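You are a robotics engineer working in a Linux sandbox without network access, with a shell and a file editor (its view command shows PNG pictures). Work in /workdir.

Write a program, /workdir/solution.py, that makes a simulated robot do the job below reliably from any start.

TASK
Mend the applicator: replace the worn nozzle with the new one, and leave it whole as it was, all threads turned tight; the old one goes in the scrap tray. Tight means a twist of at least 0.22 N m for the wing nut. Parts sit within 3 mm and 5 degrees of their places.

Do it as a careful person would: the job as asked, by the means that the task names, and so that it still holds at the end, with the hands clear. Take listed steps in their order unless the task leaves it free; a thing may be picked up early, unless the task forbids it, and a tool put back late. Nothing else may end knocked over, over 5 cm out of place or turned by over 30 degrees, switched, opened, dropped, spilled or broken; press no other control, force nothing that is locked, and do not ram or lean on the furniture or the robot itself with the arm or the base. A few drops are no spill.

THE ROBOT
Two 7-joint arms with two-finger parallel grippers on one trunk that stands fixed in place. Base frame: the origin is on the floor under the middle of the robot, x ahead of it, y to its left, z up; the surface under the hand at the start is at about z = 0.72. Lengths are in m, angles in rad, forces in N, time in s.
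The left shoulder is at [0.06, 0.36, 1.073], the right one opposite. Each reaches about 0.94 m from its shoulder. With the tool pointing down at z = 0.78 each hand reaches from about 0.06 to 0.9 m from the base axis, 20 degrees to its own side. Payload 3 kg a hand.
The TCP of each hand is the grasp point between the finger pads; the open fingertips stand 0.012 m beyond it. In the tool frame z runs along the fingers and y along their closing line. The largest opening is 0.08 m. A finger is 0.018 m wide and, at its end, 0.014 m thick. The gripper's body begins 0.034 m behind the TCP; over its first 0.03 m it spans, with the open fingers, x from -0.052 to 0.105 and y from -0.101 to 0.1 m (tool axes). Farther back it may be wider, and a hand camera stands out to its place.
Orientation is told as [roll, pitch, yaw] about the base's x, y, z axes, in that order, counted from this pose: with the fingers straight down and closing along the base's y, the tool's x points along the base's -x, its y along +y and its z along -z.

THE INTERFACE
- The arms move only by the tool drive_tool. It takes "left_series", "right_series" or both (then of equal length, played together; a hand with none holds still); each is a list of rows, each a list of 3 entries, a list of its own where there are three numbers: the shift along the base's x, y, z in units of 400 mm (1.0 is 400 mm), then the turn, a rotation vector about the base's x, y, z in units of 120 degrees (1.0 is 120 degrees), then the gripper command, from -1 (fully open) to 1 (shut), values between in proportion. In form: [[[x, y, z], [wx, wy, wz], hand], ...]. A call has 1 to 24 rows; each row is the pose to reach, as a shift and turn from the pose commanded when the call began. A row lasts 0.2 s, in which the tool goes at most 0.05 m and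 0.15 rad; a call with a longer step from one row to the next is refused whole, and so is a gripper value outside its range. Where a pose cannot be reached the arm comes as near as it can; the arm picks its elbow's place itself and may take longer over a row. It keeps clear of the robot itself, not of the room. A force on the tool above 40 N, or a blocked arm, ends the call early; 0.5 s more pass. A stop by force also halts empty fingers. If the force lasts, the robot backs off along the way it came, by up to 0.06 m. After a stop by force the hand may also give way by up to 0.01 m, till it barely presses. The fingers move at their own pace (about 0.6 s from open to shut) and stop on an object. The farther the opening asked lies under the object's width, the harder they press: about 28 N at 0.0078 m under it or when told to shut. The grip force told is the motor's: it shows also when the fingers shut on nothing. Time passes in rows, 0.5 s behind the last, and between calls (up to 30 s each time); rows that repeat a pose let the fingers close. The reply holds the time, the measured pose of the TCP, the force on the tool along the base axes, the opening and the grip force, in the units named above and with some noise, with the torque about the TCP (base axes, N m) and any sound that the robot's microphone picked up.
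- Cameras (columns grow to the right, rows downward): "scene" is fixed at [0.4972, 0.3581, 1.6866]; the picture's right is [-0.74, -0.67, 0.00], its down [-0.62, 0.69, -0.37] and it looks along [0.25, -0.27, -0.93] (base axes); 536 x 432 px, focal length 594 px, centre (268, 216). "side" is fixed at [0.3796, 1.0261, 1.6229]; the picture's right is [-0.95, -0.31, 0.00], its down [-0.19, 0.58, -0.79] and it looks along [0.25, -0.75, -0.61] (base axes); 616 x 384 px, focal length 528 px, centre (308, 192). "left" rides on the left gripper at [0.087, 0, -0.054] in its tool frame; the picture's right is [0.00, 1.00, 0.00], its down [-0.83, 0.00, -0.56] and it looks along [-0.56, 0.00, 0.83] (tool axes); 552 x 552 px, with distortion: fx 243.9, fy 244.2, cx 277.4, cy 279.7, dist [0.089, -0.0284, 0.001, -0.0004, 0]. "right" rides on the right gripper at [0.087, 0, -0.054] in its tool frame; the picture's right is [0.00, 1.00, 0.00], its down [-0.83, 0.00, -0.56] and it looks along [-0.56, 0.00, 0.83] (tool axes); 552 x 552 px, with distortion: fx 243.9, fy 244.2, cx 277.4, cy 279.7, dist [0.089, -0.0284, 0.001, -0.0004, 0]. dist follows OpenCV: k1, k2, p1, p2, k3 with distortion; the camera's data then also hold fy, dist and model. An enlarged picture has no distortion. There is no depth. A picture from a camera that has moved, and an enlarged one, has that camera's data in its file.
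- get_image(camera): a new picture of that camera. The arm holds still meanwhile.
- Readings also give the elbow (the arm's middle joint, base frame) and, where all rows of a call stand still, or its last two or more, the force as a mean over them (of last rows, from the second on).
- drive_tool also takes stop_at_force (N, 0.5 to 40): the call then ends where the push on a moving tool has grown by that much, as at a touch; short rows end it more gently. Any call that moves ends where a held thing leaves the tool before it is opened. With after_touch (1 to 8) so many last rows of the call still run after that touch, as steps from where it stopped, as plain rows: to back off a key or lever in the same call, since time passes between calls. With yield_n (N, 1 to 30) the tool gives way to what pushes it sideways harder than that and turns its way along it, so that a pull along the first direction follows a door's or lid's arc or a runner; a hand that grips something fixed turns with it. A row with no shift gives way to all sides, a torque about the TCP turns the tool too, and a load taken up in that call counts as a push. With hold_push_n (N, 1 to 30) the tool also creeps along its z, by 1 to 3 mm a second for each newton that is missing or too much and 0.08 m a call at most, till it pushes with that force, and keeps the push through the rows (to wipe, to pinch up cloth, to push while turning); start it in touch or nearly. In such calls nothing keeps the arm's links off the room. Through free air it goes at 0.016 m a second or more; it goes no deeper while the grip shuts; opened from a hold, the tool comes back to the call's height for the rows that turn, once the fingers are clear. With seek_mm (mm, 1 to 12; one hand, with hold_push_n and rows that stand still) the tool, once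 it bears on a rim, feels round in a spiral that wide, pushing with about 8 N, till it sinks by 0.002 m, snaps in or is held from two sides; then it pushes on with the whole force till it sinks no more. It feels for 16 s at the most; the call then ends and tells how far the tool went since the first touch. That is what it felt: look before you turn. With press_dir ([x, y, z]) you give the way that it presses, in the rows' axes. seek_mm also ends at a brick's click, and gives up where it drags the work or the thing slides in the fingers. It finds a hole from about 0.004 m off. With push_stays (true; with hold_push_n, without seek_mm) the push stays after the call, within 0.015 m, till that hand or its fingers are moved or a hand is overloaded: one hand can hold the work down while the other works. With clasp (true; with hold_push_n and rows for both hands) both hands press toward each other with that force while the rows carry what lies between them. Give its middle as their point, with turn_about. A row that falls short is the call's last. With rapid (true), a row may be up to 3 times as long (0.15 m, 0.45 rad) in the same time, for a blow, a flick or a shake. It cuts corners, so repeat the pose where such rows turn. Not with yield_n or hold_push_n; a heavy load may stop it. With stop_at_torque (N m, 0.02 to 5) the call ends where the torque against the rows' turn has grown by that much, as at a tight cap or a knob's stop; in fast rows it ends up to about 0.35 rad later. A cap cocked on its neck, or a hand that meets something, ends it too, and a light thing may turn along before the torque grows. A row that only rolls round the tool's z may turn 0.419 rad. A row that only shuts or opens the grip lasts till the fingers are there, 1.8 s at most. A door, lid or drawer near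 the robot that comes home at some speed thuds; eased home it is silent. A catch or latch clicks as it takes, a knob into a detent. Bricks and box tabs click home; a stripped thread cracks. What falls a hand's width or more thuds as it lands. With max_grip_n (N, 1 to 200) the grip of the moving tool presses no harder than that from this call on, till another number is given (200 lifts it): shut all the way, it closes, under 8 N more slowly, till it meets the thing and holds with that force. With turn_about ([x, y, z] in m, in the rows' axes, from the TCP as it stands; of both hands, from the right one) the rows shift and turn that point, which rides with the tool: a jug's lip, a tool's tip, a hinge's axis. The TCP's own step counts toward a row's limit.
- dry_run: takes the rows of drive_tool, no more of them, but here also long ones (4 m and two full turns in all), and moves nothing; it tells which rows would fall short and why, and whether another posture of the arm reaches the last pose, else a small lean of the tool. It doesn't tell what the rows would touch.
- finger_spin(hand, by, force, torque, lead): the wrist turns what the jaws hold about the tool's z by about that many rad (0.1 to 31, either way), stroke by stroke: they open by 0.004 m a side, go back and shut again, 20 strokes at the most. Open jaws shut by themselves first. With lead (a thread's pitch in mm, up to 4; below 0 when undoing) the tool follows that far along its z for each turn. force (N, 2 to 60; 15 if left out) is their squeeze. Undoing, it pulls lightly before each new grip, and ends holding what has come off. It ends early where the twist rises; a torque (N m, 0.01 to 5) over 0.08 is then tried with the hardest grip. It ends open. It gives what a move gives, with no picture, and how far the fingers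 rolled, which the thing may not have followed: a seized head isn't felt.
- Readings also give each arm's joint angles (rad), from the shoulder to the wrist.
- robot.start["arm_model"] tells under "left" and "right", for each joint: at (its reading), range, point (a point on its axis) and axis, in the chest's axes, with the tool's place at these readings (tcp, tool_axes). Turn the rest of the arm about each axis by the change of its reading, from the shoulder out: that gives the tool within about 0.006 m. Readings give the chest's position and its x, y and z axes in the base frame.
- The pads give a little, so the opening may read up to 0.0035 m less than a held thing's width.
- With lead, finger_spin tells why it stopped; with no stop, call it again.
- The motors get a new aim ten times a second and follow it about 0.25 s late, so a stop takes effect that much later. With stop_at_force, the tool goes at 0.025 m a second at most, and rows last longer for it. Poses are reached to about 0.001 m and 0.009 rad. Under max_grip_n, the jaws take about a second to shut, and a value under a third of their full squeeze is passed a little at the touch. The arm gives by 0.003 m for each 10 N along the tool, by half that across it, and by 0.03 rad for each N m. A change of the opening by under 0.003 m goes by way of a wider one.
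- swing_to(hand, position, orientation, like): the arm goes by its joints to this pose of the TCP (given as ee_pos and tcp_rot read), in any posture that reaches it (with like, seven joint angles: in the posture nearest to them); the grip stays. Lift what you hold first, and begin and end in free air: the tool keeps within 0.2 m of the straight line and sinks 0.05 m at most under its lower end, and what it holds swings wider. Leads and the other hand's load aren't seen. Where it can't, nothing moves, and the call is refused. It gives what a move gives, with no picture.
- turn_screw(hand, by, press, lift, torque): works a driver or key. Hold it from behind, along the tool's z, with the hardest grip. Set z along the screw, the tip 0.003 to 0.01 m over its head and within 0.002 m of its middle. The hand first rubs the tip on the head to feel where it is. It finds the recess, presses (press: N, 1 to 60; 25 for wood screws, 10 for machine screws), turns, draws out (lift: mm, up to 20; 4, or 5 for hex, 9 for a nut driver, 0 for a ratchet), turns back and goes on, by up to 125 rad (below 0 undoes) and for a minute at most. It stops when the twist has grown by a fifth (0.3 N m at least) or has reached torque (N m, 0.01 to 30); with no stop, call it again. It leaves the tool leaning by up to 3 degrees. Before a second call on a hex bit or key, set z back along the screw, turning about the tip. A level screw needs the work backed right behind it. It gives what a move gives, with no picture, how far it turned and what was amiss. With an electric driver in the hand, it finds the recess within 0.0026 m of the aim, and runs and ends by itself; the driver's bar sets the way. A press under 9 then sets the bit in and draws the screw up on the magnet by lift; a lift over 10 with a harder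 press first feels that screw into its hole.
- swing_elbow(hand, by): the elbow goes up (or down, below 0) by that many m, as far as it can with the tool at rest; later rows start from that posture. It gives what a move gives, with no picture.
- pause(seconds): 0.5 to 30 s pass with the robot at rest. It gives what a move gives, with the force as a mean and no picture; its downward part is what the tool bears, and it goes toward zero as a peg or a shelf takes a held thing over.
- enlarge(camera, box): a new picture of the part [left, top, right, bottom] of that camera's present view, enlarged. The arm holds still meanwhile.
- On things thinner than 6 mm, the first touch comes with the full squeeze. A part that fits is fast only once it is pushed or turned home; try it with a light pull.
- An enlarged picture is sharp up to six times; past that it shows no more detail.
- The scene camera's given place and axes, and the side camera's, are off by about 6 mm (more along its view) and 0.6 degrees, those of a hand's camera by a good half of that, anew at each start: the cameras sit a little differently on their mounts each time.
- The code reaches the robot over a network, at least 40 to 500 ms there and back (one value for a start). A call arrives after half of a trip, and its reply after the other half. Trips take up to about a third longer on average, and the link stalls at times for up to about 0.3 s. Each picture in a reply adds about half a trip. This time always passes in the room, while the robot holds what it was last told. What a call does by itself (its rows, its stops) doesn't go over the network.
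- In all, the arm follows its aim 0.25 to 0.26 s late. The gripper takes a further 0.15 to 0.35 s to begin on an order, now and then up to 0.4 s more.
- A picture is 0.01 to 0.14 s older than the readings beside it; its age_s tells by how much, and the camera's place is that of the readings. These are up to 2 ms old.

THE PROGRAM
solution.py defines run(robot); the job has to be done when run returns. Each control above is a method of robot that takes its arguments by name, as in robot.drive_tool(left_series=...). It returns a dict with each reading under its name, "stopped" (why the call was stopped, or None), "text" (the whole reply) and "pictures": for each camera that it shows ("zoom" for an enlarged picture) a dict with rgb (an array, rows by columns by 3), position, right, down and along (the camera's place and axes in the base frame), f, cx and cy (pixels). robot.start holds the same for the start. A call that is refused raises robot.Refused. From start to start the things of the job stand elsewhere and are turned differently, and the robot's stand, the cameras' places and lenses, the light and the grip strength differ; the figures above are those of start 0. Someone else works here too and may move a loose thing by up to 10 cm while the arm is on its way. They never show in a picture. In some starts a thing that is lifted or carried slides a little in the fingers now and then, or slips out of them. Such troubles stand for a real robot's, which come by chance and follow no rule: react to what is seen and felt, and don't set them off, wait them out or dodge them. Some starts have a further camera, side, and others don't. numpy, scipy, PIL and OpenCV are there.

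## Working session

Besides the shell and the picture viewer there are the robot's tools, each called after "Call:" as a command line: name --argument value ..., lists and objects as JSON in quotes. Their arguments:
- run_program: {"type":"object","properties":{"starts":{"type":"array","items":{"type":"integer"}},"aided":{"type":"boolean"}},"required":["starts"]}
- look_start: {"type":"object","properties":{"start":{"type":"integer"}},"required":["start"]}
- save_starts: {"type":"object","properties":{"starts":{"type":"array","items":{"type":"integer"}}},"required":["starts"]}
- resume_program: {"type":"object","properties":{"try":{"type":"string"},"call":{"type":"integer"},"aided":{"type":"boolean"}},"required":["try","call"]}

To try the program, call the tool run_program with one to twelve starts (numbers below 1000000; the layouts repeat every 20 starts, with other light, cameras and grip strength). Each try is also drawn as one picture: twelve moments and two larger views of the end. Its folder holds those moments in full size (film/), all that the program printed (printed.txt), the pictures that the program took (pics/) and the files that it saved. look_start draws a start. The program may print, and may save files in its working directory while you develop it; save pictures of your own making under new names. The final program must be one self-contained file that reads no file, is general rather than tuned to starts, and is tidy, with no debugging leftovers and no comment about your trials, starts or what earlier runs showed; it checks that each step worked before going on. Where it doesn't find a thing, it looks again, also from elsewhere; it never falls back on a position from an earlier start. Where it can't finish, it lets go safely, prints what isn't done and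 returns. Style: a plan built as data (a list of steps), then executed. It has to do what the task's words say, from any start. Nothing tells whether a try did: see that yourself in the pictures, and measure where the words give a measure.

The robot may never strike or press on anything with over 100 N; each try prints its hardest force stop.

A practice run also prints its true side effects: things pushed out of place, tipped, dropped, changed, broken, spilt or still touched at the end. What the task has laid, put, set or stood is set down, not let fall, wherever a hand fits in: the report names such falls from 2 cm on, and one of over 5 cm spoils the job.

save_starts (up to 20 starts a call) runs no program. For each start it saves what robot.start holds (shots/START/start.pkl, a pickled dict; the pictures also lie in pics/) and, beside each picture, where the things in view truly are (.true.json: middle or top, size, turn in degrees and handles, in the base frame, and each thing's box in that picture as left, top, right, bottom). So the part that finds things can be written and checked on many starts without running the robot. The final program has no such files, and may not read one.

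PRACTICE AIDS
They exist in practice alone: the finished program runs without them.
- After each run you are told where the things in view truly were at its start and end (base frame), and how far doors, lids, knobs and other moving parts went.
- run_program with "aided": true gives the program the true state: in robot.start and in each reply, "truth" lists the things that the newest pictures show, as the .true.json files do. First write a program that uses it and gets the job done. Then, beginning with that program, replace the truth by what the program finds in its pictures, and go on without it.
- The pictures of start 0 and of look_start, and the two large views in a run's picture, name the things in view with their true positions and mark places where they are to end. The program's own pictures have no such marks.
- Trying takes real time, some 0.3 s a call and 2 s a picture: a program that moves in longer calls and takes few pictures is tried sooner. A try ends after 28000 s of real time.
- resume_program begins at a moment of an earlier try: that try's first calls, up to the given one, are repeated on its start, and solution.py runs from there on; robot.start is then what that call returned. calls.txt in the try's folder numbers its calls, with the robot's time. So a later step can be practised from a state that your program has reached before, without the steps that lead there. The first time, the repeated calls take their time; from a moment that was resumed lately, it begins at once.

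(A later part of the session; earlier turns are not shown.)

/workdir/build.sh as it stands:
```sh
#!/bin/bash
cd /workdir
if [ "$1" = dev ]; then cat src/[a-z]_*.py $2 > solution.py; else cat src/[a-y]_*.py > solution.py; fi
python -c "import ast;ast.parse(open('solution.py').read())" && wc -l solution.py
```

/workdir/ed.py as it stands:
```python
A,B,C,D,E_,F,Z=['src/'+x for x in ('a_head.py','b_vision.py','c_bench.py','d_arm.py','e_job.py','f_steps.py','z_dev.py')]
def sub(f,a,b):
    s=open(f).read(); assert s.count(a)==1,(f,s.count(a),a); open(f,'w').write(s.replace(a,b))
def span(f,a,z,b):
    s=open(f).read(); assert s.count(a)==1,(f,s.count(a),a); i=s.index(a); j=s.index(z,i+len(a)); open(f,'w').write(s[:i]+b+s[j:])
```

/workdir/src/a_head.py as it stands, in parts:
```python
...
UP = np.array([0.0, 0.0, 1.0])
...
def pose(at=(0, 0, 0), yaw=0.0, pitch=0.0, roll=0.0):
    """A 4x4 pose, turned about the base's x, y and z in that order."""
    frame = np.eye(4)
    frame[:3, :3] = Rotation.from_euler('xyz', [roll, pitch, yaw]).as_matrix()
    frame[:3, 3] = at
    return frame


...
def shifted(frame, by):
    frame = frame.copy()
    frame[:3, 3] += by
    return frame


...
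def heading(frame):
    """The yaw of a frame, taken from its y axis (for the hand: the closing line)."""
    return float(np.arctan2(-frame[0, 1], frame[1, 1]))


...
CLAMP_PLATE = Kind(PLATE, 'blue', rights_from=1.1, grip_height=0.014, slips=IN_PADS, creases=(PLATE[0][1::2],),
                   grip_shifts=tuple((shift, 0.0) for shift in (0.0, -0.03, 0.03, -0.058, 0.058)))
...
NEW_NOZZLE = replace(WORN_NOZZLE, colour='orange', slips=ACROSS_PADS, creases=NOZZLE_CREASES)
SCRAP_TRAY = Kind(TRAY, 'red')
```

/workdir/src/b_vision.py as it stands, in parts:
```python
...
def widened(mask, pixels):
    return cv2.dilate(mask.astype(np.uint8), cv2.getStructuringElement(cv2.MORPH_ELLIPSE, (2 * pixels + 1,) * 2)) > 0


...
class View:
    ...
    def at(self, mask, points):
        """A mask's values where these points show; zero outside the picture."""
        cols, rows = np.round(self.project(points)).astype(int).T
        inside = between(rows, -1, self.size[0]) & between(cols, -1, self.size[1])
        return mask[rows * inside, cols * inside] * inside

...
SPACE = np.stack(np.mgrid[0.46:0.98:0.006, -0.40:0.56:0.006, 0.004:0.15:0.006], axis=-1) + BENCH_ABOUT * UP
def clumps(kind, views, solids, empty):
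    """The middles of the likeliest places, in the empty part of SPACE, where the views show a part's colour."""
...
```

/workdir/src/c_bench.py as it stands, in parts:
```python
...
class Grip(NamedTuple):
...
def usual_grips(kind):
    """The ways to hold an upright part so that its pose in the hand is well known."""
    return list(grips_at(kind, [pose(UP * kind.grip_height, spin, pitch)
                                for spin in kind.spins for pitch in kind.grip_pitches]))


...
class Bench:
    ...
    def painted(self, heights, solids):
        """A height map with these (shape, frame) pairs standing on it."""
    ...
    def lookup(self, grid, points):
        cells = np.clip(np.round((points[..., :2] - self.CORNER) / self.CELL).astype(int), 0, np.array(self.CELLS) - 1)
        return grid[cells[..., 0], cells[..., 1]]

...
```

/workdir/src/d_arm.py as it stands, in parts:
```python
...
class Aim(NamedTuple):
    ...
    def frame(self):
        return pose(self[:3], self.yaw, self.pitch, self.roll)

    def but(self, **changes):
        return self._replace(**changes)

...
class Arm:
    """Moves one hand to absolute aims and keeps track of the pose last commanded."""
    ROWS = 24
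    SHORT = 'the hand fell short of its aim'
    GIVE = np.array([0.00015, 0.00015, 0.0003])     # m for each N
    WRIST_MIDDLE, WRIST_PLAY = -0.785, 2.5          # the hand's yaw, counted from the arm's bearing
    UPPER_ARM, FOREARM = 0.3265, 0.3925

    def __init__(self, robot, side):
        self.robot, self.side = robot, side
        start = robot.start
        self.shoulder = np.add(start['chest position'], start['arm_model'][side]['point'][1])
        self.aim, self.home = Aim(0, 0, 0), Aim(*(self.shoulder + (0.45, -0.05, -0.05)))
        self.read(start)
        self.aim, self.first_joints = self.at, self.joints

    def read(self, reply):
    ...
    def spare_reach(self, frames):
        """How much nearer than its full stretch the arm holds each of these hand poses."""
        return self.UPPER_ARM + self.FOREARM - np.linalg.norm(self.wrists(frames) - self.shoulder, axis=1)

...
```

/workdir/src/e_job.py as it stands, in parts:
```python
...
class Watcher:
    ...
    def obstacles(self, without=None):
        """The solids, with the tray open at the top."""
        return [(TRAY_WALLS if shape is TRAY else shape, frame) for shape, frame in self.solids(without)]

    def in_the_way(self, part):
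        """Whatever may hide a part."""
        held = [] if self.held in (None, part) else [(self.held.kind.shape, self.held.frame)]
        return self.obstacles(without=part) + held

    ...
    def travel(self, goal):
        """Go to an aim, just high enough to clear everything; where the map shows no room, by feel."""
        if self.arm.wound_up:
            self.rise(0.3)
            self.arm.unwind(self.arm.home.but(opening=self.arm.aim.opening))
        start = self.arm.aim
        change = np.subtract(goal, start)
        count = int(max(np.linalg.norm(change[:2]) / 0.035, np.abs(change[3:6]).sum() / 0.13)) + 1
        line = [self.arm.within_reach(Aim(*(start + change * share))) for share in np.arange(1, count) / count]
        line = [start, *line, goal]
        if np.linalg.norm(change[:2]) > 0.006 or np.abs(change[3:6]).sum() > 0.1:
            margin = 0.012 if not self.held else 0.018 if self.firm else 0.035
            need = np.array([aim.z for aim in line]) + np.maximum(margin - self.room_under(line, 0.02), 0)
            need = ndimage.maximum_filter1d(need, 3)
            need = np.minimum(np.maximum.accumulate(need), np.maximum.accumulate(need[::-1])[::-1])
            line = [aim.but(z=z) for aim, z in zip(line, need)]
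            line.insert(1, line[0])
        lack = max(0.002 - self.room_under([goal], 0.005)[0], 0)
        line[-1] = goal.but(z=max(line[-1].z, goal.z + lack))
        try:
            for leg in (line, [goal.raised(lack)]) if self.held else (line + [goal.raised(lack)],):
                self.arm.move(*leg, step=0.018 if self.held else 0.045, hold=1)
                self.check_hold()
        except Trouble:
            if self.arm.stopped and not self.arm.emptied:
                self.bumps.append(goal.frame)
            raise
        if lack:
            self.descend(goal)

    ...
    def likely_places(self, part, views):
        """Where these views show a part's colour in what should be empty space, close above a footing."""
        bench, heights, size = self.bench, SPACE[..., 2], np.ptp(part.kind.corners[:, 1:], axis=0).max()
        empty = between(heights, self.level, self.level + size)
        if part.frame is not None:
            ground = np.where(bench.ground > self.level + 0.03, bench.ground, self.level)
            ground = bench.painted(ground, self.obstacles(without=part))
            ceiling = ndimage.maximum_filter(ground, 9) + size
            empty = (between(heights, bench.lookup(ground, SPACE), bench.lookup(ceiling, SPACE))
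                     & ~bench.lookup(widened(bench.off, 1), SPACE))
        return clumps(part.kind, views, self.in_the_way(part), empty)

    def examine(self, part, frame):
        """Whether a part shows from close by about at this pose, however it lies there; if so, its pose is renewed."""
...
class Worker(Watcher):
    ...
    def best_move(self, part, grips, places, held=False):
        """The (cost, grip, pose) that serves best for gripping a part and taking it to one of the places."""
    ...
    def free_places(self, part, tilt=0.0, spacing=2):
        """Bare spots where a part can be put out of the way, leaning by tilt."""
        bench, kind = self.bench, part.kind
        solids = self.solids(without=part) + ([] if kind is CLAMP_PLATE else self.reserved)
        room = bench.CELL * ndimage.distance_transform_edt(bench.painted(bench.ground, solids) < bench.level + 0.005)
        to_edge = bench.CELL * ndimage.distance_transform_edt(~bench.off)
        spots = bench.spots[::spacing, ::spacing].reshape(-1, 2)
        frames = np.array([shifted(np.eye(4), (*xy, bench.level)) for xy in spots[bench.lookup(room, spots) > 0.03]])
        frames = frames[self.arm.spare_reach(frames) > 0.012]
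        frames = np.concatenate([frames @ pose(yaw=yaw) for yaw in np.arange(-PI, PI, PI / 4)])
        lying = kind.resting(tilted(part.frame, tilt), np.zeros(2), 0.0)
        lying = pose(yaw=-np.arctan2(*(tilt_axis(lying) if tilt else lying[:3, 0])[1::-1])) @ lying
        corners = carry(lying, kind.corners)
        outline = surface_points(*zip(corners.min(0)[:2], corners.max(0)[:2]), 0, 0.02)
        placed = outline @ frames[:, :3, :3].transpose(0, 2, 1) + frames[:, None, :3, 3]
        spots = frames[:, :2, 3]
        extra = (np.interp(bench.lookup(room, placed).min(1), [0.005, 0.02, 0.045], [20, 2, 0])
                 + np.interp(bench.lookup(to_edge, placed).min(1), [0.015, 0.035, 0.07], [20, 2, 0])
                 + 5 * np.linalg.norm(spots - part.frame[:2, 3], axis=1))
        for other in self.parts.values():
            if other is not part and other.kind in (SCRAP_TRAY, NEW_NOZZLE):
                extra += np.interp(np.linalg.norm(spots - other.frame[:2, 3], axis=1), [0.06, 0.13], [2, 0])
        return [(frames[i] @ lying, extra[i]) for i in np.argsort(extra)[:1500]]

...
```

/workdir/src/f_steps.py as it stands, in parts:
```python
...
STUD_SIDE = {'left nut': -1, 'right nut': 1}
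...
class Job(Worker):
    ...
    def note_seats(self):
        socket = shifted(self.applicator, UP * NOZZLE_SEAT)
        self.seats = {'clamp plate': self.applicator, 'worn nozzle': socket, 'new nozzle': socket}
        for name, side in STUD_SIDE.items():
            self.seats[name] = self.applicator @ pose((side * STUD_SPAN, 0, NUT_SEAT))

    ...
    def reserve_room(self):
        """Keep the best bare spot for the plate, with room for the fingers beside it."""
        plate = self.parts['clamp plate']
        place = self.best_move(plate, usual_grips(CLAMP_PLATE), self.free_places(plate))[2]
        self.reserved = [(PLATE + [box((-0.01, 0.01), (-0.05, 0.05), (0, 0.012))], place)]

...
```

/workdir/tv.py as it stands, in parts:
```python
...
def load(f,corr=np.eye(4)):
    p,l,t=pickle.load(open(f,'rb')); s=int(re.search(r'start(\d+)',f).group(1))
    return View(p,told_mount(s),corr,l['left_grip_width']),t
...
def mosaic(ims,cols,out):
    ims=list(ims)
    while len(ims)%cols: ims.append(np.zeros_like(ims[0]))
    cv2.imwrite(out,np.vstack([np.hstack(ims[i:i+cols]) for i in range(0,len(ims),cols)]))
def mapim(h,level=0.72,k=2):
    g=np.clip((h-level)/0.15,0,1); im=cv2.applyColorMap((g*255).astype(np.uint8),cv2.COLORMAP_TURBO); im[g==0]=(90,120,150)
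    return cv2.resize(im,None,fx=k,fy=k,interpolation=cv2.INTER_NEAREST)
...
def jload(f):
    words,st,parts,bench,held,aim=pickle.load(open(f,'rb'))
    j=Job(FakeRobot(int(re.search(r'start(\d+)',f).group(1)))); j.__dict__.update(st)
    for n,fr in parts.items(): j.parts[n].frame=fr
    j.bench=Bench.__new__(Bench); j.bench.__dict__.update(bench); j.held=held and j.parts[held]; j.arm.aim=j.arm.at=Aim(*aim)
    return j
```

```bash
cd /workdir && cat src/z_dev.py; cat exp/skip.py exp/drops.py exp/r.py; cat ed.py ev.sh brief.sh; cat dead.py; cat t7.py; cat t10.py
```

```text
# ======== development logging ========
import pickle as _pk, time as _time
_plain_run = run
NAMES={'left nut':'wing nut','right nut':'wing nut'}
SKIP=()
RESUME=None
EXPERIMENT=None
STOP_AFTER=None
LOST=None
FIRST=None
THREAD=40.8
CASES=()
MAXCALLS=900
MAXCPU=700
CALL=None
DROPS=None      # function(spy, rows) -> row index at which to let go, or None
KEEP=('correction','applicator','seats','undone','thread','on_stud','mount','grip','bumps','reserved','wood','width','firm')
class Budget(Exception): pass
class Spy:
    def __init__(s, r):
        s.r=r; s.start=r.start; s.Refused=r.Refused; s.n=0; s.truth=r.start.get('truth'); s.t=0; s.log=open('log.txt','w'); s.np=0; s.last={}; s.step=''
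    def say(s,*a): print(f'[{s.n} {s.t:.0f}s]',*a,file=s.log,flush=True)
    def get_image(s,**k):
        s.n+=1; r=s.r.get_image(**k); s.truth=r.get('truth',s.truth); s.np+=1
        p=dict(r['pictures'][k['camera']]); 
        cv2.imwrite(f'v{s.n:03d}.jpg',p['rgb'][:,:,::-1],[1,95]); del p['rgb']
        j=s.job
        _pk.dump(dict(pic=p,truth=s.truth,mount=j.mount,corr=j.correction,opening=j.arm.at.opening,app=j.applicator,parts={n:q.frame for n,q in j.parts.items()},lost=[n for n,q in j.parts.items() if q.lost],held=j.held and j.held.name,grip=j.grip),open(f'v{s.n:03d}.pkl','wb'))
        s.say('picture'); return r
    def drive_tool(s,**k):
        at=DROPS(s,k) if DROPS and s.job.held and 'left_series' in k else None
        if at is not None:
            rows=k['left_series']; s.say('INJECT DROP',s.job.held.name,at,len(rows))
            for r in rows[at:at+3]: r[2]=float(max(1-(s.job.width+0.022)/0.04,-1))
            rows=rows[:at+3]; k['left_series']=(rows+[[rows[-1][0],rows[-1][1],1.0]]*2)[:24]
        s.n+=1; r=s.r.drive_tool(**k); s.truth=r.get('truth',s.truth); s.t=r['time_s']
        s.watch()
        if at is not None: r['stopped']='the held thing left the tool; the commanded pose is now the measured one'
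        extra=[x[:150] for x in r['text'].split('\n') if not x.startswith(('left_','right_','chest','time_s','stops so','left joints allow','right joints allow'))]
        extra.insert(0,np.round(r['left_joint angles'],1).tolist())
        if s.n>MAXCALLS or _time.process_time()>MAXCPU: s.say('BUDGET'); raise Budget
        s.say('  drive',len(k.get('left_series',[])),{a:b for a,b in k.items() if 'series' not in a} or '',r['left_ee_pos'],r['left_tcp_rot'],'F',r['left_wrist_force'],'T',r['left_wrist_torque'][2],'w',r['left_grip_width'],extra or '')
        return r
    def swing_to(s,**k):
        s.n+=1; r=s.r.swing_to(**k); s.t=r['time_s']; s.say('  SWING',r['left_ee_pos'],r['left_tcp_rot'],np.round(r['left_joint angles'],1).tolist(),r['stopped']); return r
    def watch(s):
        j=s.job; held=j.held and NAMES.get(j.held.name,j.held.name)
        for t in s.truth or []:
            n=t['name']; c=np.array(t.get('centre',t.get('top')))
            if n=='wing nut': continue
            if n in s.last and n!=held and np.linalg.norm(c-s.last[n])>0.004: s.say('MOVED',n,s.last[n],'->',c,t.get('yaw'),t.get('tilt'))
            s.last[n]=c
    def err(s,part):
        if part is None or part.frame is None: return ''
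        c=carry(part.frame,part.kind.middle); out=f'{part.name} at {np.round(c,4)} yaw {np.degrees(heading(part.frame)):.1f} lean {np.degrees(lean(part.frame)):.1f}'
        T=[t for t in s.truth or [] if t['name']==NAMES.get(part.name,part.name)]
        if T:
            t=min(T,key=lambda t:np.linalg.norm(t['centre']-c))
            out+=f" | err {np.round((c-t['centre'])*1000,1)} true yaw {t['yaw']} tilt {t['tilt']}"
        return out
def _wrap(cls,name,spy):
    f=getattr(cls,name)
    def g(self,*a,**k):
        part=next((x for x in a if isinstance(x,Part)),None) or self.held; t0=_time.process_time()
        try: r=f(self,*a,**k)
        except Trouble as t: spy.say(name,'TROUBLE',t); raise
        if name=='sightings': spy.say(name,part.name,f'{_time.process_time()-t0:.1f}s',[(round(float(s),2),np.round(part.kind.centre(fr),3).tolist(),round(np.degrees(lean(fr)))) for s,fr in r[:5]]); return r
        if name=='best_move':
            if r[1] is None: spy.say(name,'none'); return r
            h0=part.frame@r[1].frame; h1=r[2]@r[1].frame; d=lambda h: np.round(np.degrees(self.arm.aim_for(h,0)[3:6])).tolist()
            spy.say(name,part.name,f'{_time.process_time()-t0:.1f}s cost {r[0]:.1f} w {r[1].width:.3f}',np.round(h0[:3,3],3),d(h0),'->',np.round(h1[:3,3],3),d(h1),'tilt',round(np.degrees(lean(r[2])))); return r
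        spy.say(name,r if isinstance(r,(bool,np.bool_)) else '',spy.err(part),f'agree {spy.ag:.2f}' if name in('confirm',) else '', 'inhand '+str(np.round(inv(self.grip)[:3,3]*1000,1)) if name in('check_grip','take') and self.held else '', np.round(self.seats[part.name][:2,3],4) if name=='turn_nut' else '')
        return r
    setattr(cls,name,g)
def run(robot):
    global agreement
    spy=Spy(robot); spy.ag=spy.sc=0; globals()['SPY']=spy
    if CASES:
        import re as _re
        def far(c):
            l=[l for l in open('/workdir/runs/'+c[0].split('/')[0]+'/log.txt') if l.startswith(f'[{c[2]} ') and '  drive' in l][0]
            return np.linalg.norm(np.array(eval(_re.search(r'\[0\.[^]]*\]',l).group(0)))-robot.start['left_ee_pos'])
        globals().update(zip(('RESUME','LOST','CALL','FIRST','STOP_AFTER'),min(CASES,key=far)))
    if RESUME:
        import re as _re
        base=_pk.load(open('/workdir/shots/%d/start.pkl'%(int(_re.search(r'start(\d+)',RESUME).group(1))%20),'rb'))
        spy.start={**base,**robot.start,'pictures':base['pictures']}; globals()['BASE']=base
        spy.n=int(_re.search(r'state(\d+)',RESUME).group(1))
    for n in ('confirm','examine','search','sightings','best_move','take','check_grip','release','see_wings','turn_nut','check_hold'): _wrap(Job,n,spy)
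    ag=agreement
    def agreement(*a): spy.ag=ag(*a); return spy.ag
    init=Job.__init__
    def init2(self,r):
        init(self,r); spy.job=self
        if RESUME:
            words,st,parts,bench,held,aim=_pk.load(open('/workdir/runs/'+RESUME+'.pkl','rb'))
            src=st.pop('src',RESUME.split('/')[0]); spy.src=src
            for n in st.pop('lost',[]): self.parts[n].lost=True
            self.thread.update(st.pop('thread'))
            self.__dict__.update(st)
            if 'nozzle' in self.seats: self.seats['new nozzle']=self.seats['worn nozzle']=self.seats['nozzle']
            if self.wood is None: self.wood=bench_colour({'rgb':cv2.imread(f'/workdir/runs/{src}/v003.jpg')[:,:,::-1]})
            for n,fr in parts.items(): self.parts[n].frame=fr
            self.bench=Bench.__new__(Bench); self.bench.__dict__.update(bench); self.held=held and self.parts[held]; self.arm.aim=Aim(*aim)
            self.arm.read(r.start); self.arm.first_joints=np.array(BASE['left_joint angles'])
            if self.held and not self.width: self.width,self.firm=self.arm.at.opening,True
            words=words.replace('put the left nut aside','unscrew the left nut and put it aside').replace('put the right nut aside','unscrew the right nut and put it aside')
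            ws=[s.words for s in PLAN]
            if EXPERIMENT is None: del PLAN[:ws.index(FIRST) if FIRST else ws.index(words)+1]
            if LOST:
                self.arm.aim=self.arm.at; self.held=None; p=self.parts[LOST]; p.lost=True; p.frame=pose(self.arm.at[:3],heading(p.frame)); spy.n=CALL
                if LOST in self.thread and not self.thread[LOST]: self.thread[LOST]=self.undone[LOST]=THREAD
                self.on_stud.discard(LOST); self.recover()
    Job.__init__=init2
    global carry_out
    co=carry_out
    def carry_out(job,step):
        spy.say('=====',step.words); spy.step=step.words; r=co(job,step)
        st={k:v for k,v in job.__dict__.items() if k in KEEP}; st['lost']=[n for n,p in job.parts.items() if p.lost]
        if RESUME: st['src']=spy.src
        _pk.dump((step.words,st,{n:p.frame for n,p in job.parts.items()},job.bench and job.bench.__dict__,job.held and job.held.name,tuple(job.arm.aim)),open(f'state{spy.n:03d}.pkl','wb'))
        return r
    import builtins
    globals()['print']=lambda *a,**k: None if str(a[0]).startswith('done:') else builtins.print(*a,**k)
    if EXPERIMENT:
        job=Job(spy); EXPERIMENT(job); return
    for i,s in enumerate(PLAN):
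        if SKIP and s.words.startswith(SKIP): PLAN[i]=Step(s.words,(lambda job,*a: job.leave_nut()) if s.words.startswith('run the') else (lambda job,*a: None))
    if STOP_AFTER: del PLAN[[s.words for s in PLAN].index(STOP_AFTER)+1:]
    try: _plain_run(spy)
    except Budget: print('BUDGET USED UP')
SKIP=('run the','tighten','try the','inspect')
SKIP=('run the','tighten','try the','inspect')
_done={}
def DROPS(spy,k):
    """drop each step's part once, at a random row of its first long carry"""
    rows=k['left_series']; key=spy.step
    if len(k)>1 or len(rows)<7 or rows[0][2]<0.9 or _done.get(key): return None
    rng=np.random.default_rng(int(abs(spy.start['right_ee_pos'][0])*1e4)+spy.n)
    _done[key]=1
    if rng.random()>PROB: return None
    return int(rng.integers(1,max(len(rows)-3,2)))
PROB=0.6
MAXCPU=600; MAXCALLS=1000
SKIP=('run the','tighten','try the','inspect')
MAXCPU=300
CASES=[('022_start7/state026','left nut',70,'unscrew the left nut and put it aside','unscrew the left nut and put it aside'),
('022_start18/state026','left nut',73,'unscrew the left nut and put it aside','unscrew the left nut and put it aside'),
('022_start17/state087','right nut',134,'unscrew the right nut and put it aside','unscrew the right nut and put it aside'),
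('022_start9/state318','clamp plate',327,'fit the clamp plate',None)]
A,B,C,D,E_,F,Z=['src/'+x for x in ('a_head.py','b_vision.py','c_bench.py','d_arm.py','e_job.py','f_steps.py','z_dev.py')]
def sub(f,a,b):
    s=open(f).read(); assert s.count(a)==1,(f,s.count(a),a); open(f,'w').write(s.replace(a,b))
def span(f,a,z,b):
    s=open(f).read(); assert s.count(a)==1,(f,s.count(a),a); i=s.index(a); j=s.index(z,i+len(a)); open(f,'w').write(s[:i]+b+s[j:])
#!/bin/bash
# ev.sh run [n] : events without drives
grep -v "  drive\|check_hold  \|picture$\|turn_nut False" runs/$1/log.txt | sed 's/np.float64//g' | cut -c1-${W:-190} | tail -n +${3:-1} | head -${2:-40}
#!/bin/bash
# brief.sh run : troubles, moves, slides, seeks
for r in "$@"; do echo "## $r $(tail -1 runs/$r/log.txt | cut -c1-14)"; grep "TROUBLE\|MOVED\|passed its limit\|seek_mm\|False.*agree\|spot\|left the\|thud\|crack\|sound\|heard" runs/$r/log.txt | cut -c1-${W:-210}
grep "check_hold\|check_grip" runs/$r/log.txt | python3 -c "
import sys,re
for l in sys.stdin:
    m=re.search(r'lean ([\d.]+) \| err \[([^]]*)\] true yaw \S+ tilt (\d+)',l)
    if m and (max(abs(float(x)) for x in m.group(2).split())>2.5 or abs(float(m.group(1))-int(m.group(3)))>3): print('SLID?',l[:170].rstrip())
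"; done
exec(open("t10.py").read().rsplit("if __name__",1)[0])
j=jload('runs/029_start9/state026.pkl'); name=sys.argv[1]; roll=float(sys.argv[2]); p=j.parts[name]; kind=p.kind
xs=np.arange(0.54,0.92,0.02); ys=np.arange(-0.16,0.44,0.02); cost=j.cost_function(p)
XY=np.array([(x,y,0) for x in xs for y in ys]); res=[]
for yaw in (0,0.8,1.6,2.4,3.9,5.5):
    f=kind.resting(pose(yaw=yaw,roll=roll),np.zeros(2),j.level); best=np.full(len(XY),99.)
    for g in makeshift_grips(kind,f):
        F_=np.repeat((f@g.frame)[None],len(XY),0); F_[:,:3,3]+=XY
        r=g.extra+cost(F_,g.opening,rough=True); k=np.flatnonzero(r<np.minimum(best,8+g.extra))
        if len(k): best[k]=np.minimum(best[k],g.extra+cost(F_[k],g.opening))
    res.append(best)
bad=(np.array(res)>9.5).sum(0).reshape(len(xs),len(ys))
print('     '+''.join(f'{y:<10.2f}' for y in ys[::5]))
for x,r in zip(xs,bad): print(f'{x:.2f} '+' '.join('.' if b==0 else str(b) for b in r))
# offline survey + confirm scores
exec(open('tv.py').read())
import os
def tr(d,n): return [t for t in d['truth'] if t['name']==n]
for run in sys.argv[1:]:
    R='runs/'+run; fs=sorted(f[:-4] for f in glob.glob(R+'/v*.jpg'))
    VD=[vload(f) for f in fs if pickle.load(open(f+'.pkl','rb'))['app'] is None]
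    views=[v for v,d in VD]
    t0=time.time()
    centres=list(clumps(CLAMP_PLATE, views[:3], (), np.abs(SPACE[..., 2] - BENCH_ABOUT - PLATE_SEAT - 0.006) < 0.015))
    res=locate(CLAMP_PLATE, views[:3], (), BENCH_ABOUT + PLATE_SEAT, centres, False)
    out=f'{run} n={len(views)} plate {[round(s,2) for s,f in res]} {np.round(res[0][1][:2,3],3)} {np.degrees(heading(res[0][1])):.0f} {time.time()-t0:.1f}s'
    st=sorted(glob.glob(R+'/state*.pkl'))[1]; j=jload(st); old={n:p.frame for n,p in j.parts.items()}; oldg=j.bench.ground
    app,corr=calibrate(views,j.applicator)
    out+=f' app {np.round((app[:2,3]-tr(VD[-1][1],"clamp plate")[0]["centre"][:2])*1000,1)}'
    j.applicator,j.correction=app,corr
    for v in views: v.correct(corr); j.mark_known(v)
    for n in STUD_SIDE: j.see_wings(j.parts[n],views[5:9]); out+=f' {np.degrees(heading(j.parts[n].frame)):.0f}'
    out+=f' true {[t["yaw"] for t in tr(VD[-1][1],"wing nut")]}'
    out+=f' conf {agreement(CLAMP_PLATE,app,views[5:9],j.in_the_way(j.parts["clamp plate"])):.2f}'
    for n in ('new nozzle','scrap tray'): j.parts[n].frame=None
    for n in ('new nozzle','scrap tray'):
        p=j.parts[n]; t0=time.time(); f=j.sightings(p,views,j.likely_places(p,views),False)
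        p.frame=f[0][1]; out+=f' | {n} {[round(s,2) for s,_ in f]} d {np.round((p.frame[:2,3]-old[n][:2,3])*1000,1)} {time.time()-t0:.1f}s'
    b=Bench(views,j.level,j.solids()); cv2.imwrite(f'view/map_{run}.png',np.hstack([mapim(oldg,k=1),mapim(b.painted(b.ground,j.obstacles()),k=1)]))
    print(out,flush=True)
# offline search: run first-picture-number part
exec(open('t9.py').read().split("if __name__")[0])
def job_at(run,d):
    j=job_of(run,d); R='runs/'+run
    fs=sorted(glob.glob(R+'/state*.pkl') or glob.glob('runs/022_'+run.split('_')[1]+'/state*.pkl'),key=lambda f:int(re.search(r'state(\d+)',f).group(1)))
    b=next(x for x in (pickle.load(open(f,'rb'))[3] for f in fs) if x)
    j.bench=Bench.__new__(Bench); j.bench.__dict__.update(b)
    for n in d.get('lost',[]): j.parts[n].lost=True
    return j
def pics(run,n0,k):
    ns=sorted(int(re.search(r'/v(\d+)',f).group(1)) for f in glob.glob(f'runs/{run}/v*.jpg'))
    return [vload(f'runs/{run}/v{n:03d}') for n in [n for n in ns if n<=n0][-k:]]
def tryit(run,n0,name,k=4):
    VD=pics(run,n0,k); views=[v for v,_ in VD]; d=VD[-1][1]; j=job_at(run,d); p=j.parts[name]
    p.lost=True
    for v in views: j.mark_known(v)
    print(run,n0,name,'truth',[(t['centre'],t['tilt']) for t in d['truth'] if t['name']==('wing nut' if 'nut' in name else name)])
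    for c in list(j.likely_places(p,views))[:1]:
        t0=time.time(); f=j.sightings(p,views,[c],True)
        print('   ',np.round(c,3),f'{time.time()-t0:.1f}s',[(round(float(s),2),np.round(p.kind.centre(fr),3).tolist(),round(np.degrees(lean(fr)))) for s,fr in f[:4]],flush=True)
if __name__=='__main__':
    a=sys.argv[1:]
    for i in range(0,len(a),3): tryit(a[i],int(a[i+1]),a[i+2])
```

View /workdir/start0/pics/000_scene.png

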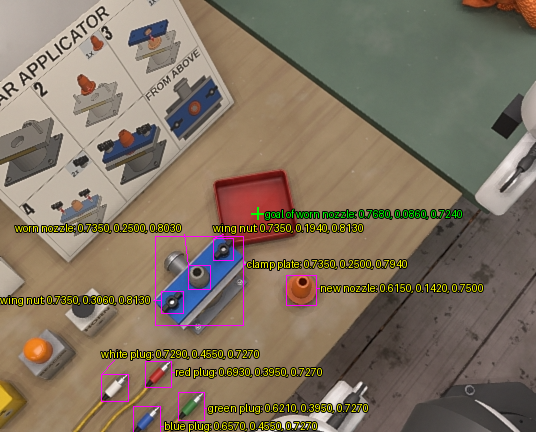

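```bash
cd /workdir && cat tv.py t9.py | head -80; ls runs | tr '\n' ' '; python3 - <<'E'
import json
for s in range(20):
    T=json.load(open(f'shots/{s}/pics/000_scene.true.json')) if __import__('os').path.exists(f'shots/{s}/pics/000_scene.true.json') else None
    if T is None: continue
    T=T if isinstance(T,list) else T.get('things',T)
    print(s,[(t['name'],[round(x,2) for x in t.get('centre',t.get('top'))[:2]]) for t in T if t['name'] not in('wing nut','worn nozzle')])
E
```

```text
import pickle,glob,sys,time,re
exec(''.join(open(f).read() for f in sorted(glob.glob('src/[a-y]_*.py'))))
def told_mount(s):
    d=pickle.load(open(f'shots/{s}/start.pkl','rb')); r=d['left_tcp_rot']
    return inv(pose(d['left_ee_pos'],r[2],r[1],r[0]))@camera_frame(d['pictures']['left'])
def load(f,corr=np.eye(4)):
    p,l,t=pickle.load(open(f,'rb')); s=int(re.search(r'start(\d+)',f).group(1))
    return View(p,told_mount(s),corr,l['left_grip_width']),t
def overlay(v,cols=('blue','orange','red','black','grey')):
    im=np.clip(v.sharp*[1.25,1.05,0.8],0,255)*0.55
    C={'blue':(0,120,255),'orange':(255,255,0),'red':(255,0,255),'black':(0,255,0),'grey':(0,255,255)}
    for c in cols: m=v.mask(c); im[m]=im[m]*0.6+0.6*np.array(C[c])
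    im[v.blind]=im[v.blind]*1.2+[40,0,0]
    return np.clip(im,0,255).astype(np.uint8)[:,:,::-1]
def mosaic(ims,cols,out):
    ims=list(ims)
    while len(ims)%cols: ims.append(np.zeros_like(ims[0]))
    cv2.imwrite(out,np.vstack([np.hstack(ims[i:i+cols]) for i in range(0,len(ims),cols)]))
def mapim(h,level=0.72,k=2):
    g=np.clip((h-level)/0.15,0,1); im=cv2.applyColorMap((g*255).astype(np.uint8),cv2.COLORMAP_TURBO); im[g==0]=(90,120,150)
    return cv2.resize(im,None,fx=k,fy=k,interpolation=cv2.INTER_NEAREST)
def vload(f):
    d=pickle.load(open(f+'.pkl','rb')); p=dict(d['pic']); p['rgb']=cv2.imread(f+'.jpg')[:,:,::-1].copy()
    v=View(p,d['mount'],d['corr'],d['opening'],wood_of(f.rsplit('/',1)[0]))
    if d['app'] is not None: set_steel(v,d['app'],d['parts']['clamp plate'])
    return v,d
_W={}
def wood_of(run):
    if run not in _W:
        src=run
        if not glob.glob(run+'/v003.jpg'): src=[r for r in sorted(glob.glob('runs/*_'+run.split('_')[-1])) if glob.glob(r+'/v003.jpg')][-1]
        _W[run]=bench_colour({'rgb':cv2.imread(src+'/v003.jpg')[:,:,::-1]})
    return _W[run]
def set_steel(v,app,plate):
    v.steel=v.draw(BODY+STUDS,app,grow=2)&~(v.draw(PLATE,plate)&(plate[2,3]>app[2,3]-0.01))
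def rawim(f): return cv2.imread(f+'.jpg')
def outline(v,im,shape,frame,col):
    cv2.drawContours(im,borders(v.draw(shape,frame)),-1,col,1); return im
def crop(im,box_,k=3):
    l,t,r,b=box_; return cv2.resize(np.ascontiguousarray(im[t:b,l:r]),None,fx=k,fy=k,interpolation=cv2.INTER_NEAREST)
class FakeRobot:
    Refused=Exception
    def __init__(s,start): s.start=pickle.load(open(f'shots/{start%20}/start.pkl','rb'))
def jload(f):
    words,st,parts,bench,held,aim=pickle.load(open(f,'rb'))
    j=Job(FakeRobot(int(re.search(r'start(\d+)',f).group(1)))); j.__dict__.update(st)
    for n,fr in parts.items(): j.parts[n].frame=fr
    j.bench=Bench.__new__(Bench); j.bench.__dict__.update(bench); j.held=held and j.parts[held]; j.arm.aim=j.arm.at=Aim(*aim)
    return j
exec(open('tv.py').read())
from collections import defaultdict
K={'clamp plate':CLAMP_PLATE,'new nozzle':NEW_NOZZLE,'worn nozzle':WORN_NOZZLE,'left nut':WING_NUT,'right nut':WING_NUT,'scrap tray':SCRAP_TRAY}
def job_of(run,d):
    j=Job(FakeRobot(int(re.search(r'start(\d+)',run).group(1)))); j.applicator=d['app']
    for n,fr in d['parts'].items(): j.parts[n].frame=fr
    j.held=d['held'] and j.parts[d['held']]
    return j
def truth_of(d,n,c):
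    T=[t for t in d['truth'] if t['name']==('wing nut' if 'nut' in n else n)]
    return min(T,key=lambda t:np.linalg.norm(t['centre']-c)) if T else None
if __name__=='__main__':
  res=defaultdict(list)
  for run in sys.argv[1:]:
    for l in open(f'runs/{run}/log.txt'):
        m=re.match(r'\[(\d+) \d+s\] confirm (\w+) (.*?) at ',l)
        if not m: continue
        f=f'runs/{run}/v{int(m.group(1)):03d}'
        if not glob.glob(f+'.pkl'): continue
        v,d=vload(f); n=m.group(3)
        if d['app'] is None: continue
        j=job_of(run,d); p=j.parts[n]; fr=fit(p.kind,p.frame,[v]); a=agreement(p.kind,fr,[v],j.in_the_way(p))
        c=p.kind.centre(fr); t=truth_of(d,n,c); e=np.linalg.norm((c-t['centre'])[:2])*1000 if t else 0
        e0=np.linalg.norm((p.kind.centre(p.frame)-t['centre'])[:2])*1000 if t else 0
        there=e0<8 and (t is None or t['tilt']<5)
        res[n.split()[-1] if 'nut' in n else n,there].append((round(float(a),2),round(float(e),1),f[5:]))
  for k,r in res.items():
    r.sort(); print(k,len(r),'agree',np.percentile([x[0] for x in r],[0,10,50,100]),'err',np.percentile([x[1] for x in r],[50,90,100])); print('   ',r[:4] if k[1] else r[-4:], sorted(r,key=lambda x:-x[1])[:2] if k[1] else '')
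002_start0 003_start0 004_start0 005_start0 006_start0 007_start0 008_start1 008_start10 008_start13 008_start15 008_start16 008_start8 009_start0 010_start0 011_start0 012_start0 012_start13 013_start0 013_start13 014_start13 014_start8 015_start1 015_start10 015_start11 015_start15 015_start16 015_start8 016_start8 017_start12 017_start14 017_start17 017_start18 017_start19 017_start2 017_start3 017_start4 017_start5 017_start6 017_start7 017_start9 018_start1 019_start1 020_start12 021_start12 022_start17 022_start18 022_start7 022_start9 023_start7 024_start17 025_start9 026_start7 027_start9 028_start7 029_start17 029_start18 029_start7 029_start9 0 [('new nozzle', [0.61, 0.14]), ('clamp plate', [0.73, 0.25]), ('scrap', [0.77, 0.09]), ('green plug', [0.62, 0.4]), ('blue plug', [0.66, 0.46]), ('red plug', [0.69, 0.4]), ('white plug', [0.73, 0.46])]
1 [('new nozzle', [0.67, 0.25]), ('clamp plate', [0.73, 0.25]), ('scrap', [0.72, -0.01]), ('green plug', [0.62, 0.4]), ('scrap tray', [0.72, -0.01]), ('blue plug', [0.66, 0.46]), ('red plug', [0.69, 0.4]), ('white plug', [0.73, 0.46])]
2 [('new nozzle', [0.6, 0.24]), ('clamp plate', [0.73, 0.25]), ('scrap', [0.61, -0.03]), ('green plug', [0.62, 0.4]), ('scrap tray', [0.61, -0.03]), ('blue plug', [0.66, 0.46]), ('red plug', [0.69, 0.4])]
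3 [('new nozzle', [0.6, 0.07]), ('clamp plate', [0.73, 0.2]), ('scrap', [0.74, -0.13]), ('scrap tray', [0.74, -0.13]), ('green plug', [0.62, 0.34]), ('blue plug', [0.66, 0.41]), ('red plug', [0.69, 0.34])]
4 [('new nozzle', [0.66, 0.2]), ('clamp plate', [0.73, 0.2]), ('scrap', [0.66, -0.15]), ('scrap tray', [0.66, -0.15]), ('green plug', [0.62, 0.34]), ('blue plug', [0.66, 0.41]), ('red plug', [0.69, 0.34]), ('white plug', [0.73, 0.41])]
5 [('new nozzle', [0.63, 0.02]), ('clamp plate', [0.73, 0.2]), ('scrap', [0.67, -0.13]), ('green plug', [0.62, 0.34]), ('red plug', [0.69, 0.34]), ('blue plug', [0.66, 0.41]), ('scrap tray', [0.67, -0.13]), ('white plug', [0.73, 0.41])]
6 [('new nozzle', [0.66, 0.1]), ('clamp plate', [0.73, 0.15]), ('scrap', [0.75, -0.14]), ('green plug', [0.62, 0.29]), ('blue plug', [0.66, 0.35]), ('scrap tray', [0.75, -0.14]), ('red plug', [0.69, 0.29]), ('white plug', [0.73, 0.35])]
7 [('new nozzle', [0.61, 0.2]), ('clamp plate', [0.73, 0.15]), ('scrap', [0.71, -0.0]), ('scrap tray', [0.71, -0.0]), ('green plug', [0.62, 0.29]), ('blue plug', [0.66, 0.35]), ('red plug', [0.69, 0.29]), ('white plug', [0.73, 0.35])]
8 [('new nozzle', [0.82, 0.07]), ('clamp plate', [0.73, 0.2]), ('scrap', [0.79, -0.12]), ('green plug', [0.62, 0.34]), ('scrap tray', [0.79, -0.12]), ('blue plug', [0.66, 0.41]), ('red plug', [0.69, 0.34])]
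9 [('new nozzle', [0.59, 0.21]), ('clamp plate', [0.73, 0.2]), ('scrap', [0.71, -0.05]), ('green plug', [0.62, 0.34]), ('scrap tray', [0.71, -0.05]), ('blue plug', [0.66, 0.41]), ('red plug', [0.69, 0.34])]
10 [('new nozzle', [0.77, 0.32]), ('clamp plate', [0.73, 0.2]), ('scrap', [0.75, -0.1]), ('green plug', [0.62, 0.34]), ('blue plug', [0.66, 0.41])]
11 [('new nozzle', [0.82, 0.1]), ('clamp plate', [0.73, 0.15]), ('scrap', [0.66, 0.02]), ('scrap tray', [0.66, 0.02]), ('green plug', [0.62, 0.29]), ('blue plug', [0.66, 0.35]), ('red plug', [0.69, 0.29]), ('white plug', [0.73, 0.35])]
12 [('new nozzle', [0.61, 0.12]), ('clamp plate', [0.73, 0.2]), ('scrap', [0.67, -0.15]), ('green plug', [0.62, 0.34]), ('blue plug', [0.66, 0.41]), ('red plug', [0.69, 0.34]), ('white plug', [0.73, 0.41]), ('scrap tray', [0.67, -0.15])]
13 [('new nozzle', [0.86, 0.16]), ('clamp plate', [0.73, 0.15]), ('scrap', [0.67, -0.08]), ('scrap tray', [0.67, -0.08]), ('green plug', [0.62, 0.29]), ('blue plug', [0.66, 0.35]), ('red plug', [0.69, 0.29]), ('white plug', [0.73, 0.35])]
14 [('new nozzle', [0.63, -0.01]), ('clamp plate', [0.73, 0.2]), ('scrap', [0.82, -0.07]), ('green plug', [0.62, 0.34]), ('blue plug', [0.66, 0.41]), ('red plug', [0.69, 0.34]), ('white plug', [0.73, 0.41]), ('scrap tray', [0.82, -0.07])]
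15 [('new nozzle', [0.67, 0.15]), ('clamp plate', [0.73, 0.15]), ('scrap', [0.68, -0.0]), ('scrap tray', [0.68, -0.0]), ('green plug', [0.62, 0.29]), ('blue plug', [0.66, 0.35]), ('applicator leaflet', [0.93, 0.03]), ('red plug', [0.69, 0.29]), ('white plug', [0.73, 0.35])]
16 [('new nozzle', [0.79, -0.03]), ('clamp plate', [0.73, 0.2]), ('scrap', [0.64, -0.13]), ('green plug', [0.62, 0.34]), ('blue plug', [0.66, 0.41]), ('red plug', [0.69, 0.34]), ('white plug', [0.73, 0.41])]
17 [('new nozzle', [0.61, 0.07]), ('clamp plate', [0.73, 0.2]), ('scrap', [0.71, -0.16]), ('green plug', [0.62, 0.34]), ('blue plug', [0.66, 0.41]), ('red plug', [0.69, 0.34]), ('white plug', [0.73, 0.41]), ('scrap tray', [0.71, -0.16])]
18 [('new nozzle', [0.59, -0.06]), ('clamp plate', [0.73, 0.2]), ('scrap', [0.74, -0.11]), ('scrap tray', [0.74, -0.11]), ('green plug', [0.62, 0.34]), ('blue plug', [0.66, 0.41]), ('red plug', [0.69, 0.34]), ('white plug', [0.73, 0.41])]
19 [('new nozzle', [0.64, 0.05]), ('clamp plate', [0.73, 0.2]), ('scrap', [0.67, -0.12]), ('scrap tray', [0.67, -0.12]), ('green plug', [0.62, 0.34]), ('blue plug', [0.66, 0.41]), ('red plug', [0.69, 0.34]), ('white plug', [0.73, 0.41])]
```

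```bash
cd /workdir && cp -r src src_v2 && python3 - <<'E'
exec(open('ed.py').read())
sub(E_,"spots[bench.lookup(room, spots) > 0.03]])","spots[bench.lookup(room, spots) > 0.02]])")
span(E_,"        extra = (np.interp(bench.lookup(room, placed).min(1)","        return [(frames[i] @ lying",
'''        cluttered = (bench.lookup(room, np.linspace(part.frame[:2, 3], spots, 12)) < 0.02).mean(0)
        extra = (np.interp(bench.lookup(room, placed).min(1), [0.005, 0.015, 0.035], [20, 1.5, 0])
                 + np.interp(bench.lookup(to_edge, placed).min(1), [0.015, 0.035, 0.07, 0.12], [20, 2.5, 0.6, 0])
                 + np.interp(self.arm.spare_reach(frames), [0.012, 0.07], [1.5, 0])
                 + (6 + 12 * cluttered) * np.linalg.norm(spots - part.frame[:2, 3], axis=1))
        for other in self.parts.values():
            if other is not part and other.kind in (SCRAP_TRAY, NEW_NOZZLE):
                extra += np.interp(np.linalg.norm(spots - other.frame[:2, 3], axis=1), [0.05, 0.11], [2, 0])
''')
sub(E_,"""        line = [start, *line, goal]
""","""        line = [start, *(aim.but(z=min(start.z, goal.z)) if self.held else aim for aim in line), goal]
""")
sub(E_,"""                     & ~bench.lookup(widened(bench.off, 1), SPACE))
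        return clumps(part.kind, views, self.in_the_way(part), empty)
""","""                     & ~bench.lookup(widened(bench.off, 1), SPACE))
        empty &= np.linalg.norm(SPACE - self.arm.shoulder, axis=3) < self.arm.REACH
        return clumps(part.kind, views, self.in_the_way(part), empty)
""")
sub(D,"    UPPER_ARM, FOREARM = 0.3265, 0.3925\n","    UPPER_ARM, FOREARM, REACH = 0.3265, 0.3925, 0.94\n")
E
cat > t11.py <<'E'
# offline: where would the nuts and the plate be put on each layout
exec(open('tv.py').read())
ims=[]
for s in range(20):
    fs=[f for r in sorted(glob.glob(f'runs/01[5-7]_start{s}')+glob.glob(f'runs/01[23]_start{s}')) for f in sorted(glob.glob(r+'/state*.pkl'))[1:2]]
    j=None
    for f in fs[::-1]:
        try:
            j=jload(f)
            if j.bench.ground is not None and j.applicator is not None: break
        except Exception as e: j=None
    if j is None: print(s,'none'); continue
    if not hasattr(j.bench,'off'): print(s,'old'); continue
    j.reserved=[]; j.bumps=[]; j.note_seats()
    j.reserve_room(); out=f'{s} app {j.applicator[1,3]:.2f} noz {np.round(j.parts["new nozzle"].frame[:2,3],2)} plate {np.round(j.reserved[0][1][:2,3],2)} {np.degrees(heading(j.reserved[0][1])):.0f}'
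    im=mapim(j.bench.painted(j.bench.ground,j.obstacles()),k=1)
    for n in STUD_SIDE:
        p=j.parts[n]; p.frame=shifted(p.frame,UP*0.022); j.held=p; j.grip=pose(UP*0.019); j.width=0.017; j.arm.at=j.arm.at.but(opening=0.017)
        g=Grip(j.grip,0.017,0.034,0); c,_,fr=j.best_move(p,[g],j.free_places(p),held=True); j.held=None; p.frame=fr
        out+=f' | {np.round(fr[:2,3],2)} {c:.1f}'
    p=j.parts['clamp plate']; c,g,fr=j.best_move(p,usual_grips(CLAMP_PLATE),j.free_places(p)); p.frame=fr; out+=f' | plate {np.round(fr[:2,3],2)} {c:.1f}'
    p=j.parts['new nozzle']; c,g,fr=j.best_move(p,usual_grips(NEW_NOZZLE),[(j.seats['new nozzle']@pose(yaw=y),0) for y in NEW_NOZZLE.spins]); out+=f' noz {c:.1f}'
    print(out,flush=True)
    ims.append(mapim(j.bench.painted(j.bench.ground,j.obstacles())[25:125,50:200],k=2))
mosaic(ims,4,'view/places.png')
E
timeout 560 python3 t11.py
```

```text
0 none
1 app 0.25 noz [0.67 0.25] plate [0.61 0.12] -90 | [0.6  0.32] 2.6 | [0.71 0.11] 2.8 | plate [0.61 0.12] 5.3 noz 4.2
2 app 0.25 noz [0.6  0.25] plate [0.62 0.13] -90 | [0.7  0.08] 3.0 | [0.74 0.03] 2.5 | plate [0.64 0.13] 5.9 noz 2.9
3 app 0.20 noz [0.6  0.07] plate [ 0.7 -0. ] -0 | [0.63 0.24] 1.7 | [0.59 0.18] 3.0 | plate [ 0.7 -0. ] 5.2 noz 2.6
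4 app 0.20 noz [0.66 0.2 ] plate [0.66 0.03] -90 | [0.76 0.34] 2.3 | [0.6  0.13] 2.8 | plate [0.66 0.03] 4.8 noz 2.6
5 app 0.20 noz [0.63 0.02] plate [0.74 0.03] -45 | [0.63 0.26] 1.7 | [0.63 0.16] 1.7 | plate [0.74 0.03] 5.9 noz 2.6
6 app 0.15 noz [0.66 0.1 ] plate [ 0.66 -0.03] 45 | [0.63 0.22] 2.0 | [0.58 0.01] 3.4 | plate [ 0.66 -0.03] 5.4 noz 3.0
7 app 0.15 noz [0.61 0.2 ] plate [0.58 0.08] -90 | [0.76 0.29] 3.4 | [ 0.62 -0.1 ] 3.8 | plate [0.58 0.08] 7.1 noz 2.9
8 app 0.20 noz [0.82 0.07] plate [0.66 0.03] -90 | [0.63 0.26] 1.7 | [0.63 0.15] 1.7 | plate [0.66 0.03] 4.8 noz 4.0
9 app 0.20 noz [0.59 0.21] plate [0.61 0.07] -90 | [0.76 0.34] 2.1 | [ 0.59 -0.11] 3.6 | plate [0.61 0.07] 5.5 noz 2.6
10 app 0.20 noz [0.77 0.32] plate [0.63 0.06] -90 | [0.63 0.26] 1.7 | [0.71 0.02] 1.5 | plate [0.63 0.08] 5.0 noz 5.0
11 app 0.15 noz [0.82 0.1 ] plate [0.58 0.18] -90 | [0.76 0.3 ] 2.0 | [ 0.61 -0.09] 3.7 | plate [0.58 0.18] 7.0 noz 6.8
12 app 0.20 noz [0.61 0.12] plate [0.7  0.02] 45 | [0.63 0.26] 1.6 | [0.6  0.02] 2.9 | plate [0.7  0.02] 4.9 noz 2.6
13 none
14 app 0.20 noz [ 0.63 -0.01] plate [0.58 0.2 ] -90 | [0.64 0.1 ] 3.0 | [0.73 0.03] 2.0 | plate [0.58 0.2 ] 6.3 noz 2.9
15 app 0.15 noz [0.67 0.16] plate [0.57 0.23] -90 | [0.77 0.35] 3.6 | [0.6  0.09] 2.8 | plate [0.57 0.23] 9.5 noz 4.3
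16 app 0.20 noz [ 0.79 -0.03] plate [0.64 0.05] -90 | [0.63 0.26] 1.6 | [0.63 0.17] 1.7 | plate [0.64 0.05] 4.9 noz 2.6
17 app 0.20 noz [0.61 0.07] plate [ 0.68 -0.01] -0 | [0.63 0.26] 1.6 | [0.63 0.2 ] 2.7 | plate [0.7  0.01] 5.1 noz 2.6
18 app 0.20 noz [ 0.59 -0.06] plate [0.62 0.08] -90 | [0.63 0.26] 1.6 | [0.7  0.04] 1.2 | plate [0.62 0.08] 5.0 noz 3.0
19 app 0.20 noz [0.64 0.05] plate [0.58 0.19] -90 | [0.75 0.34] 2.6 | [0.74 0.01] 2.4 | plate [0.58 0.19] 6.5 noz 2.6
```

View /workdir/view/places.png

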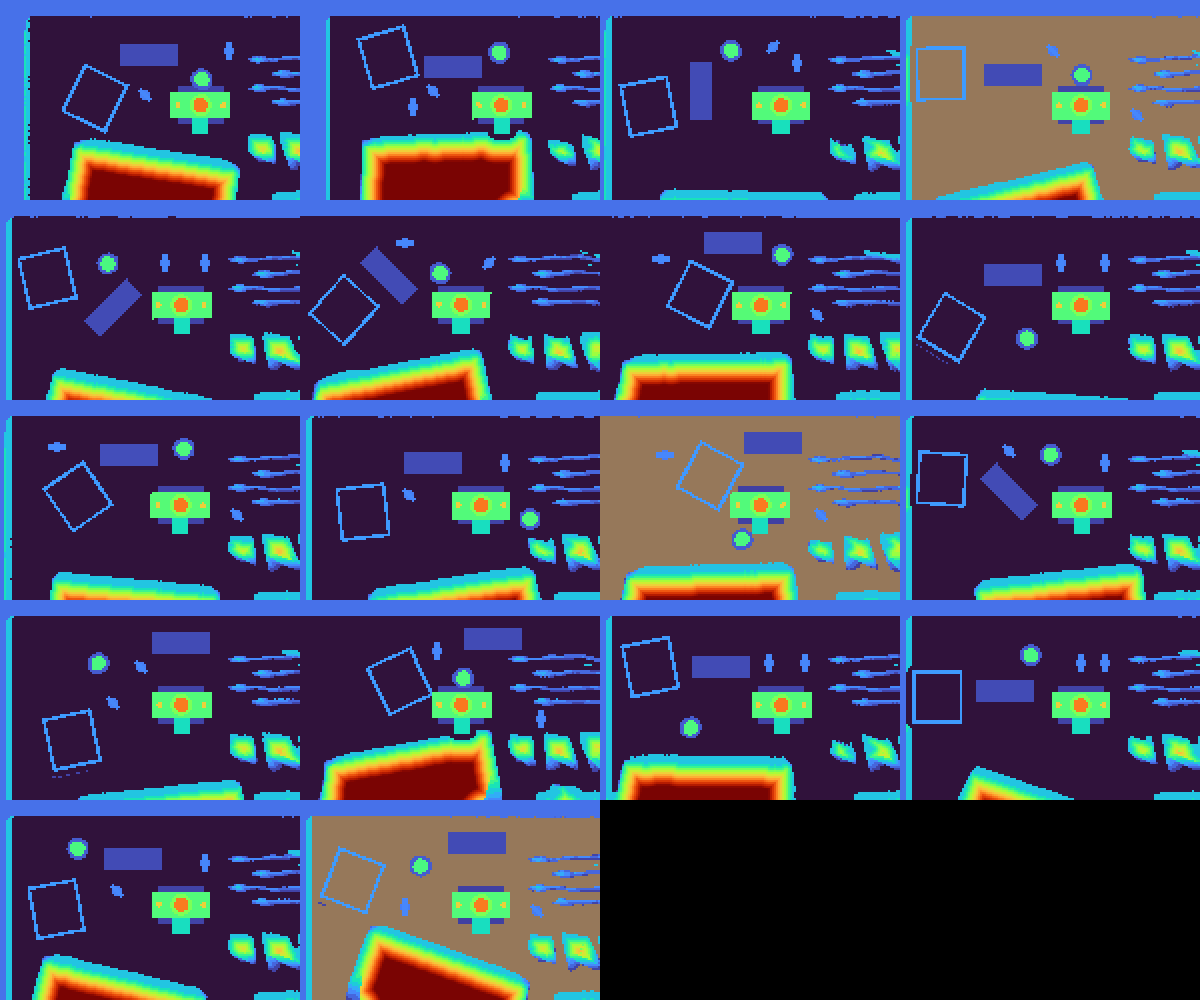

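```bash
cd /workdir && ./build.sh dev
```

```text
1855 solution.py
```

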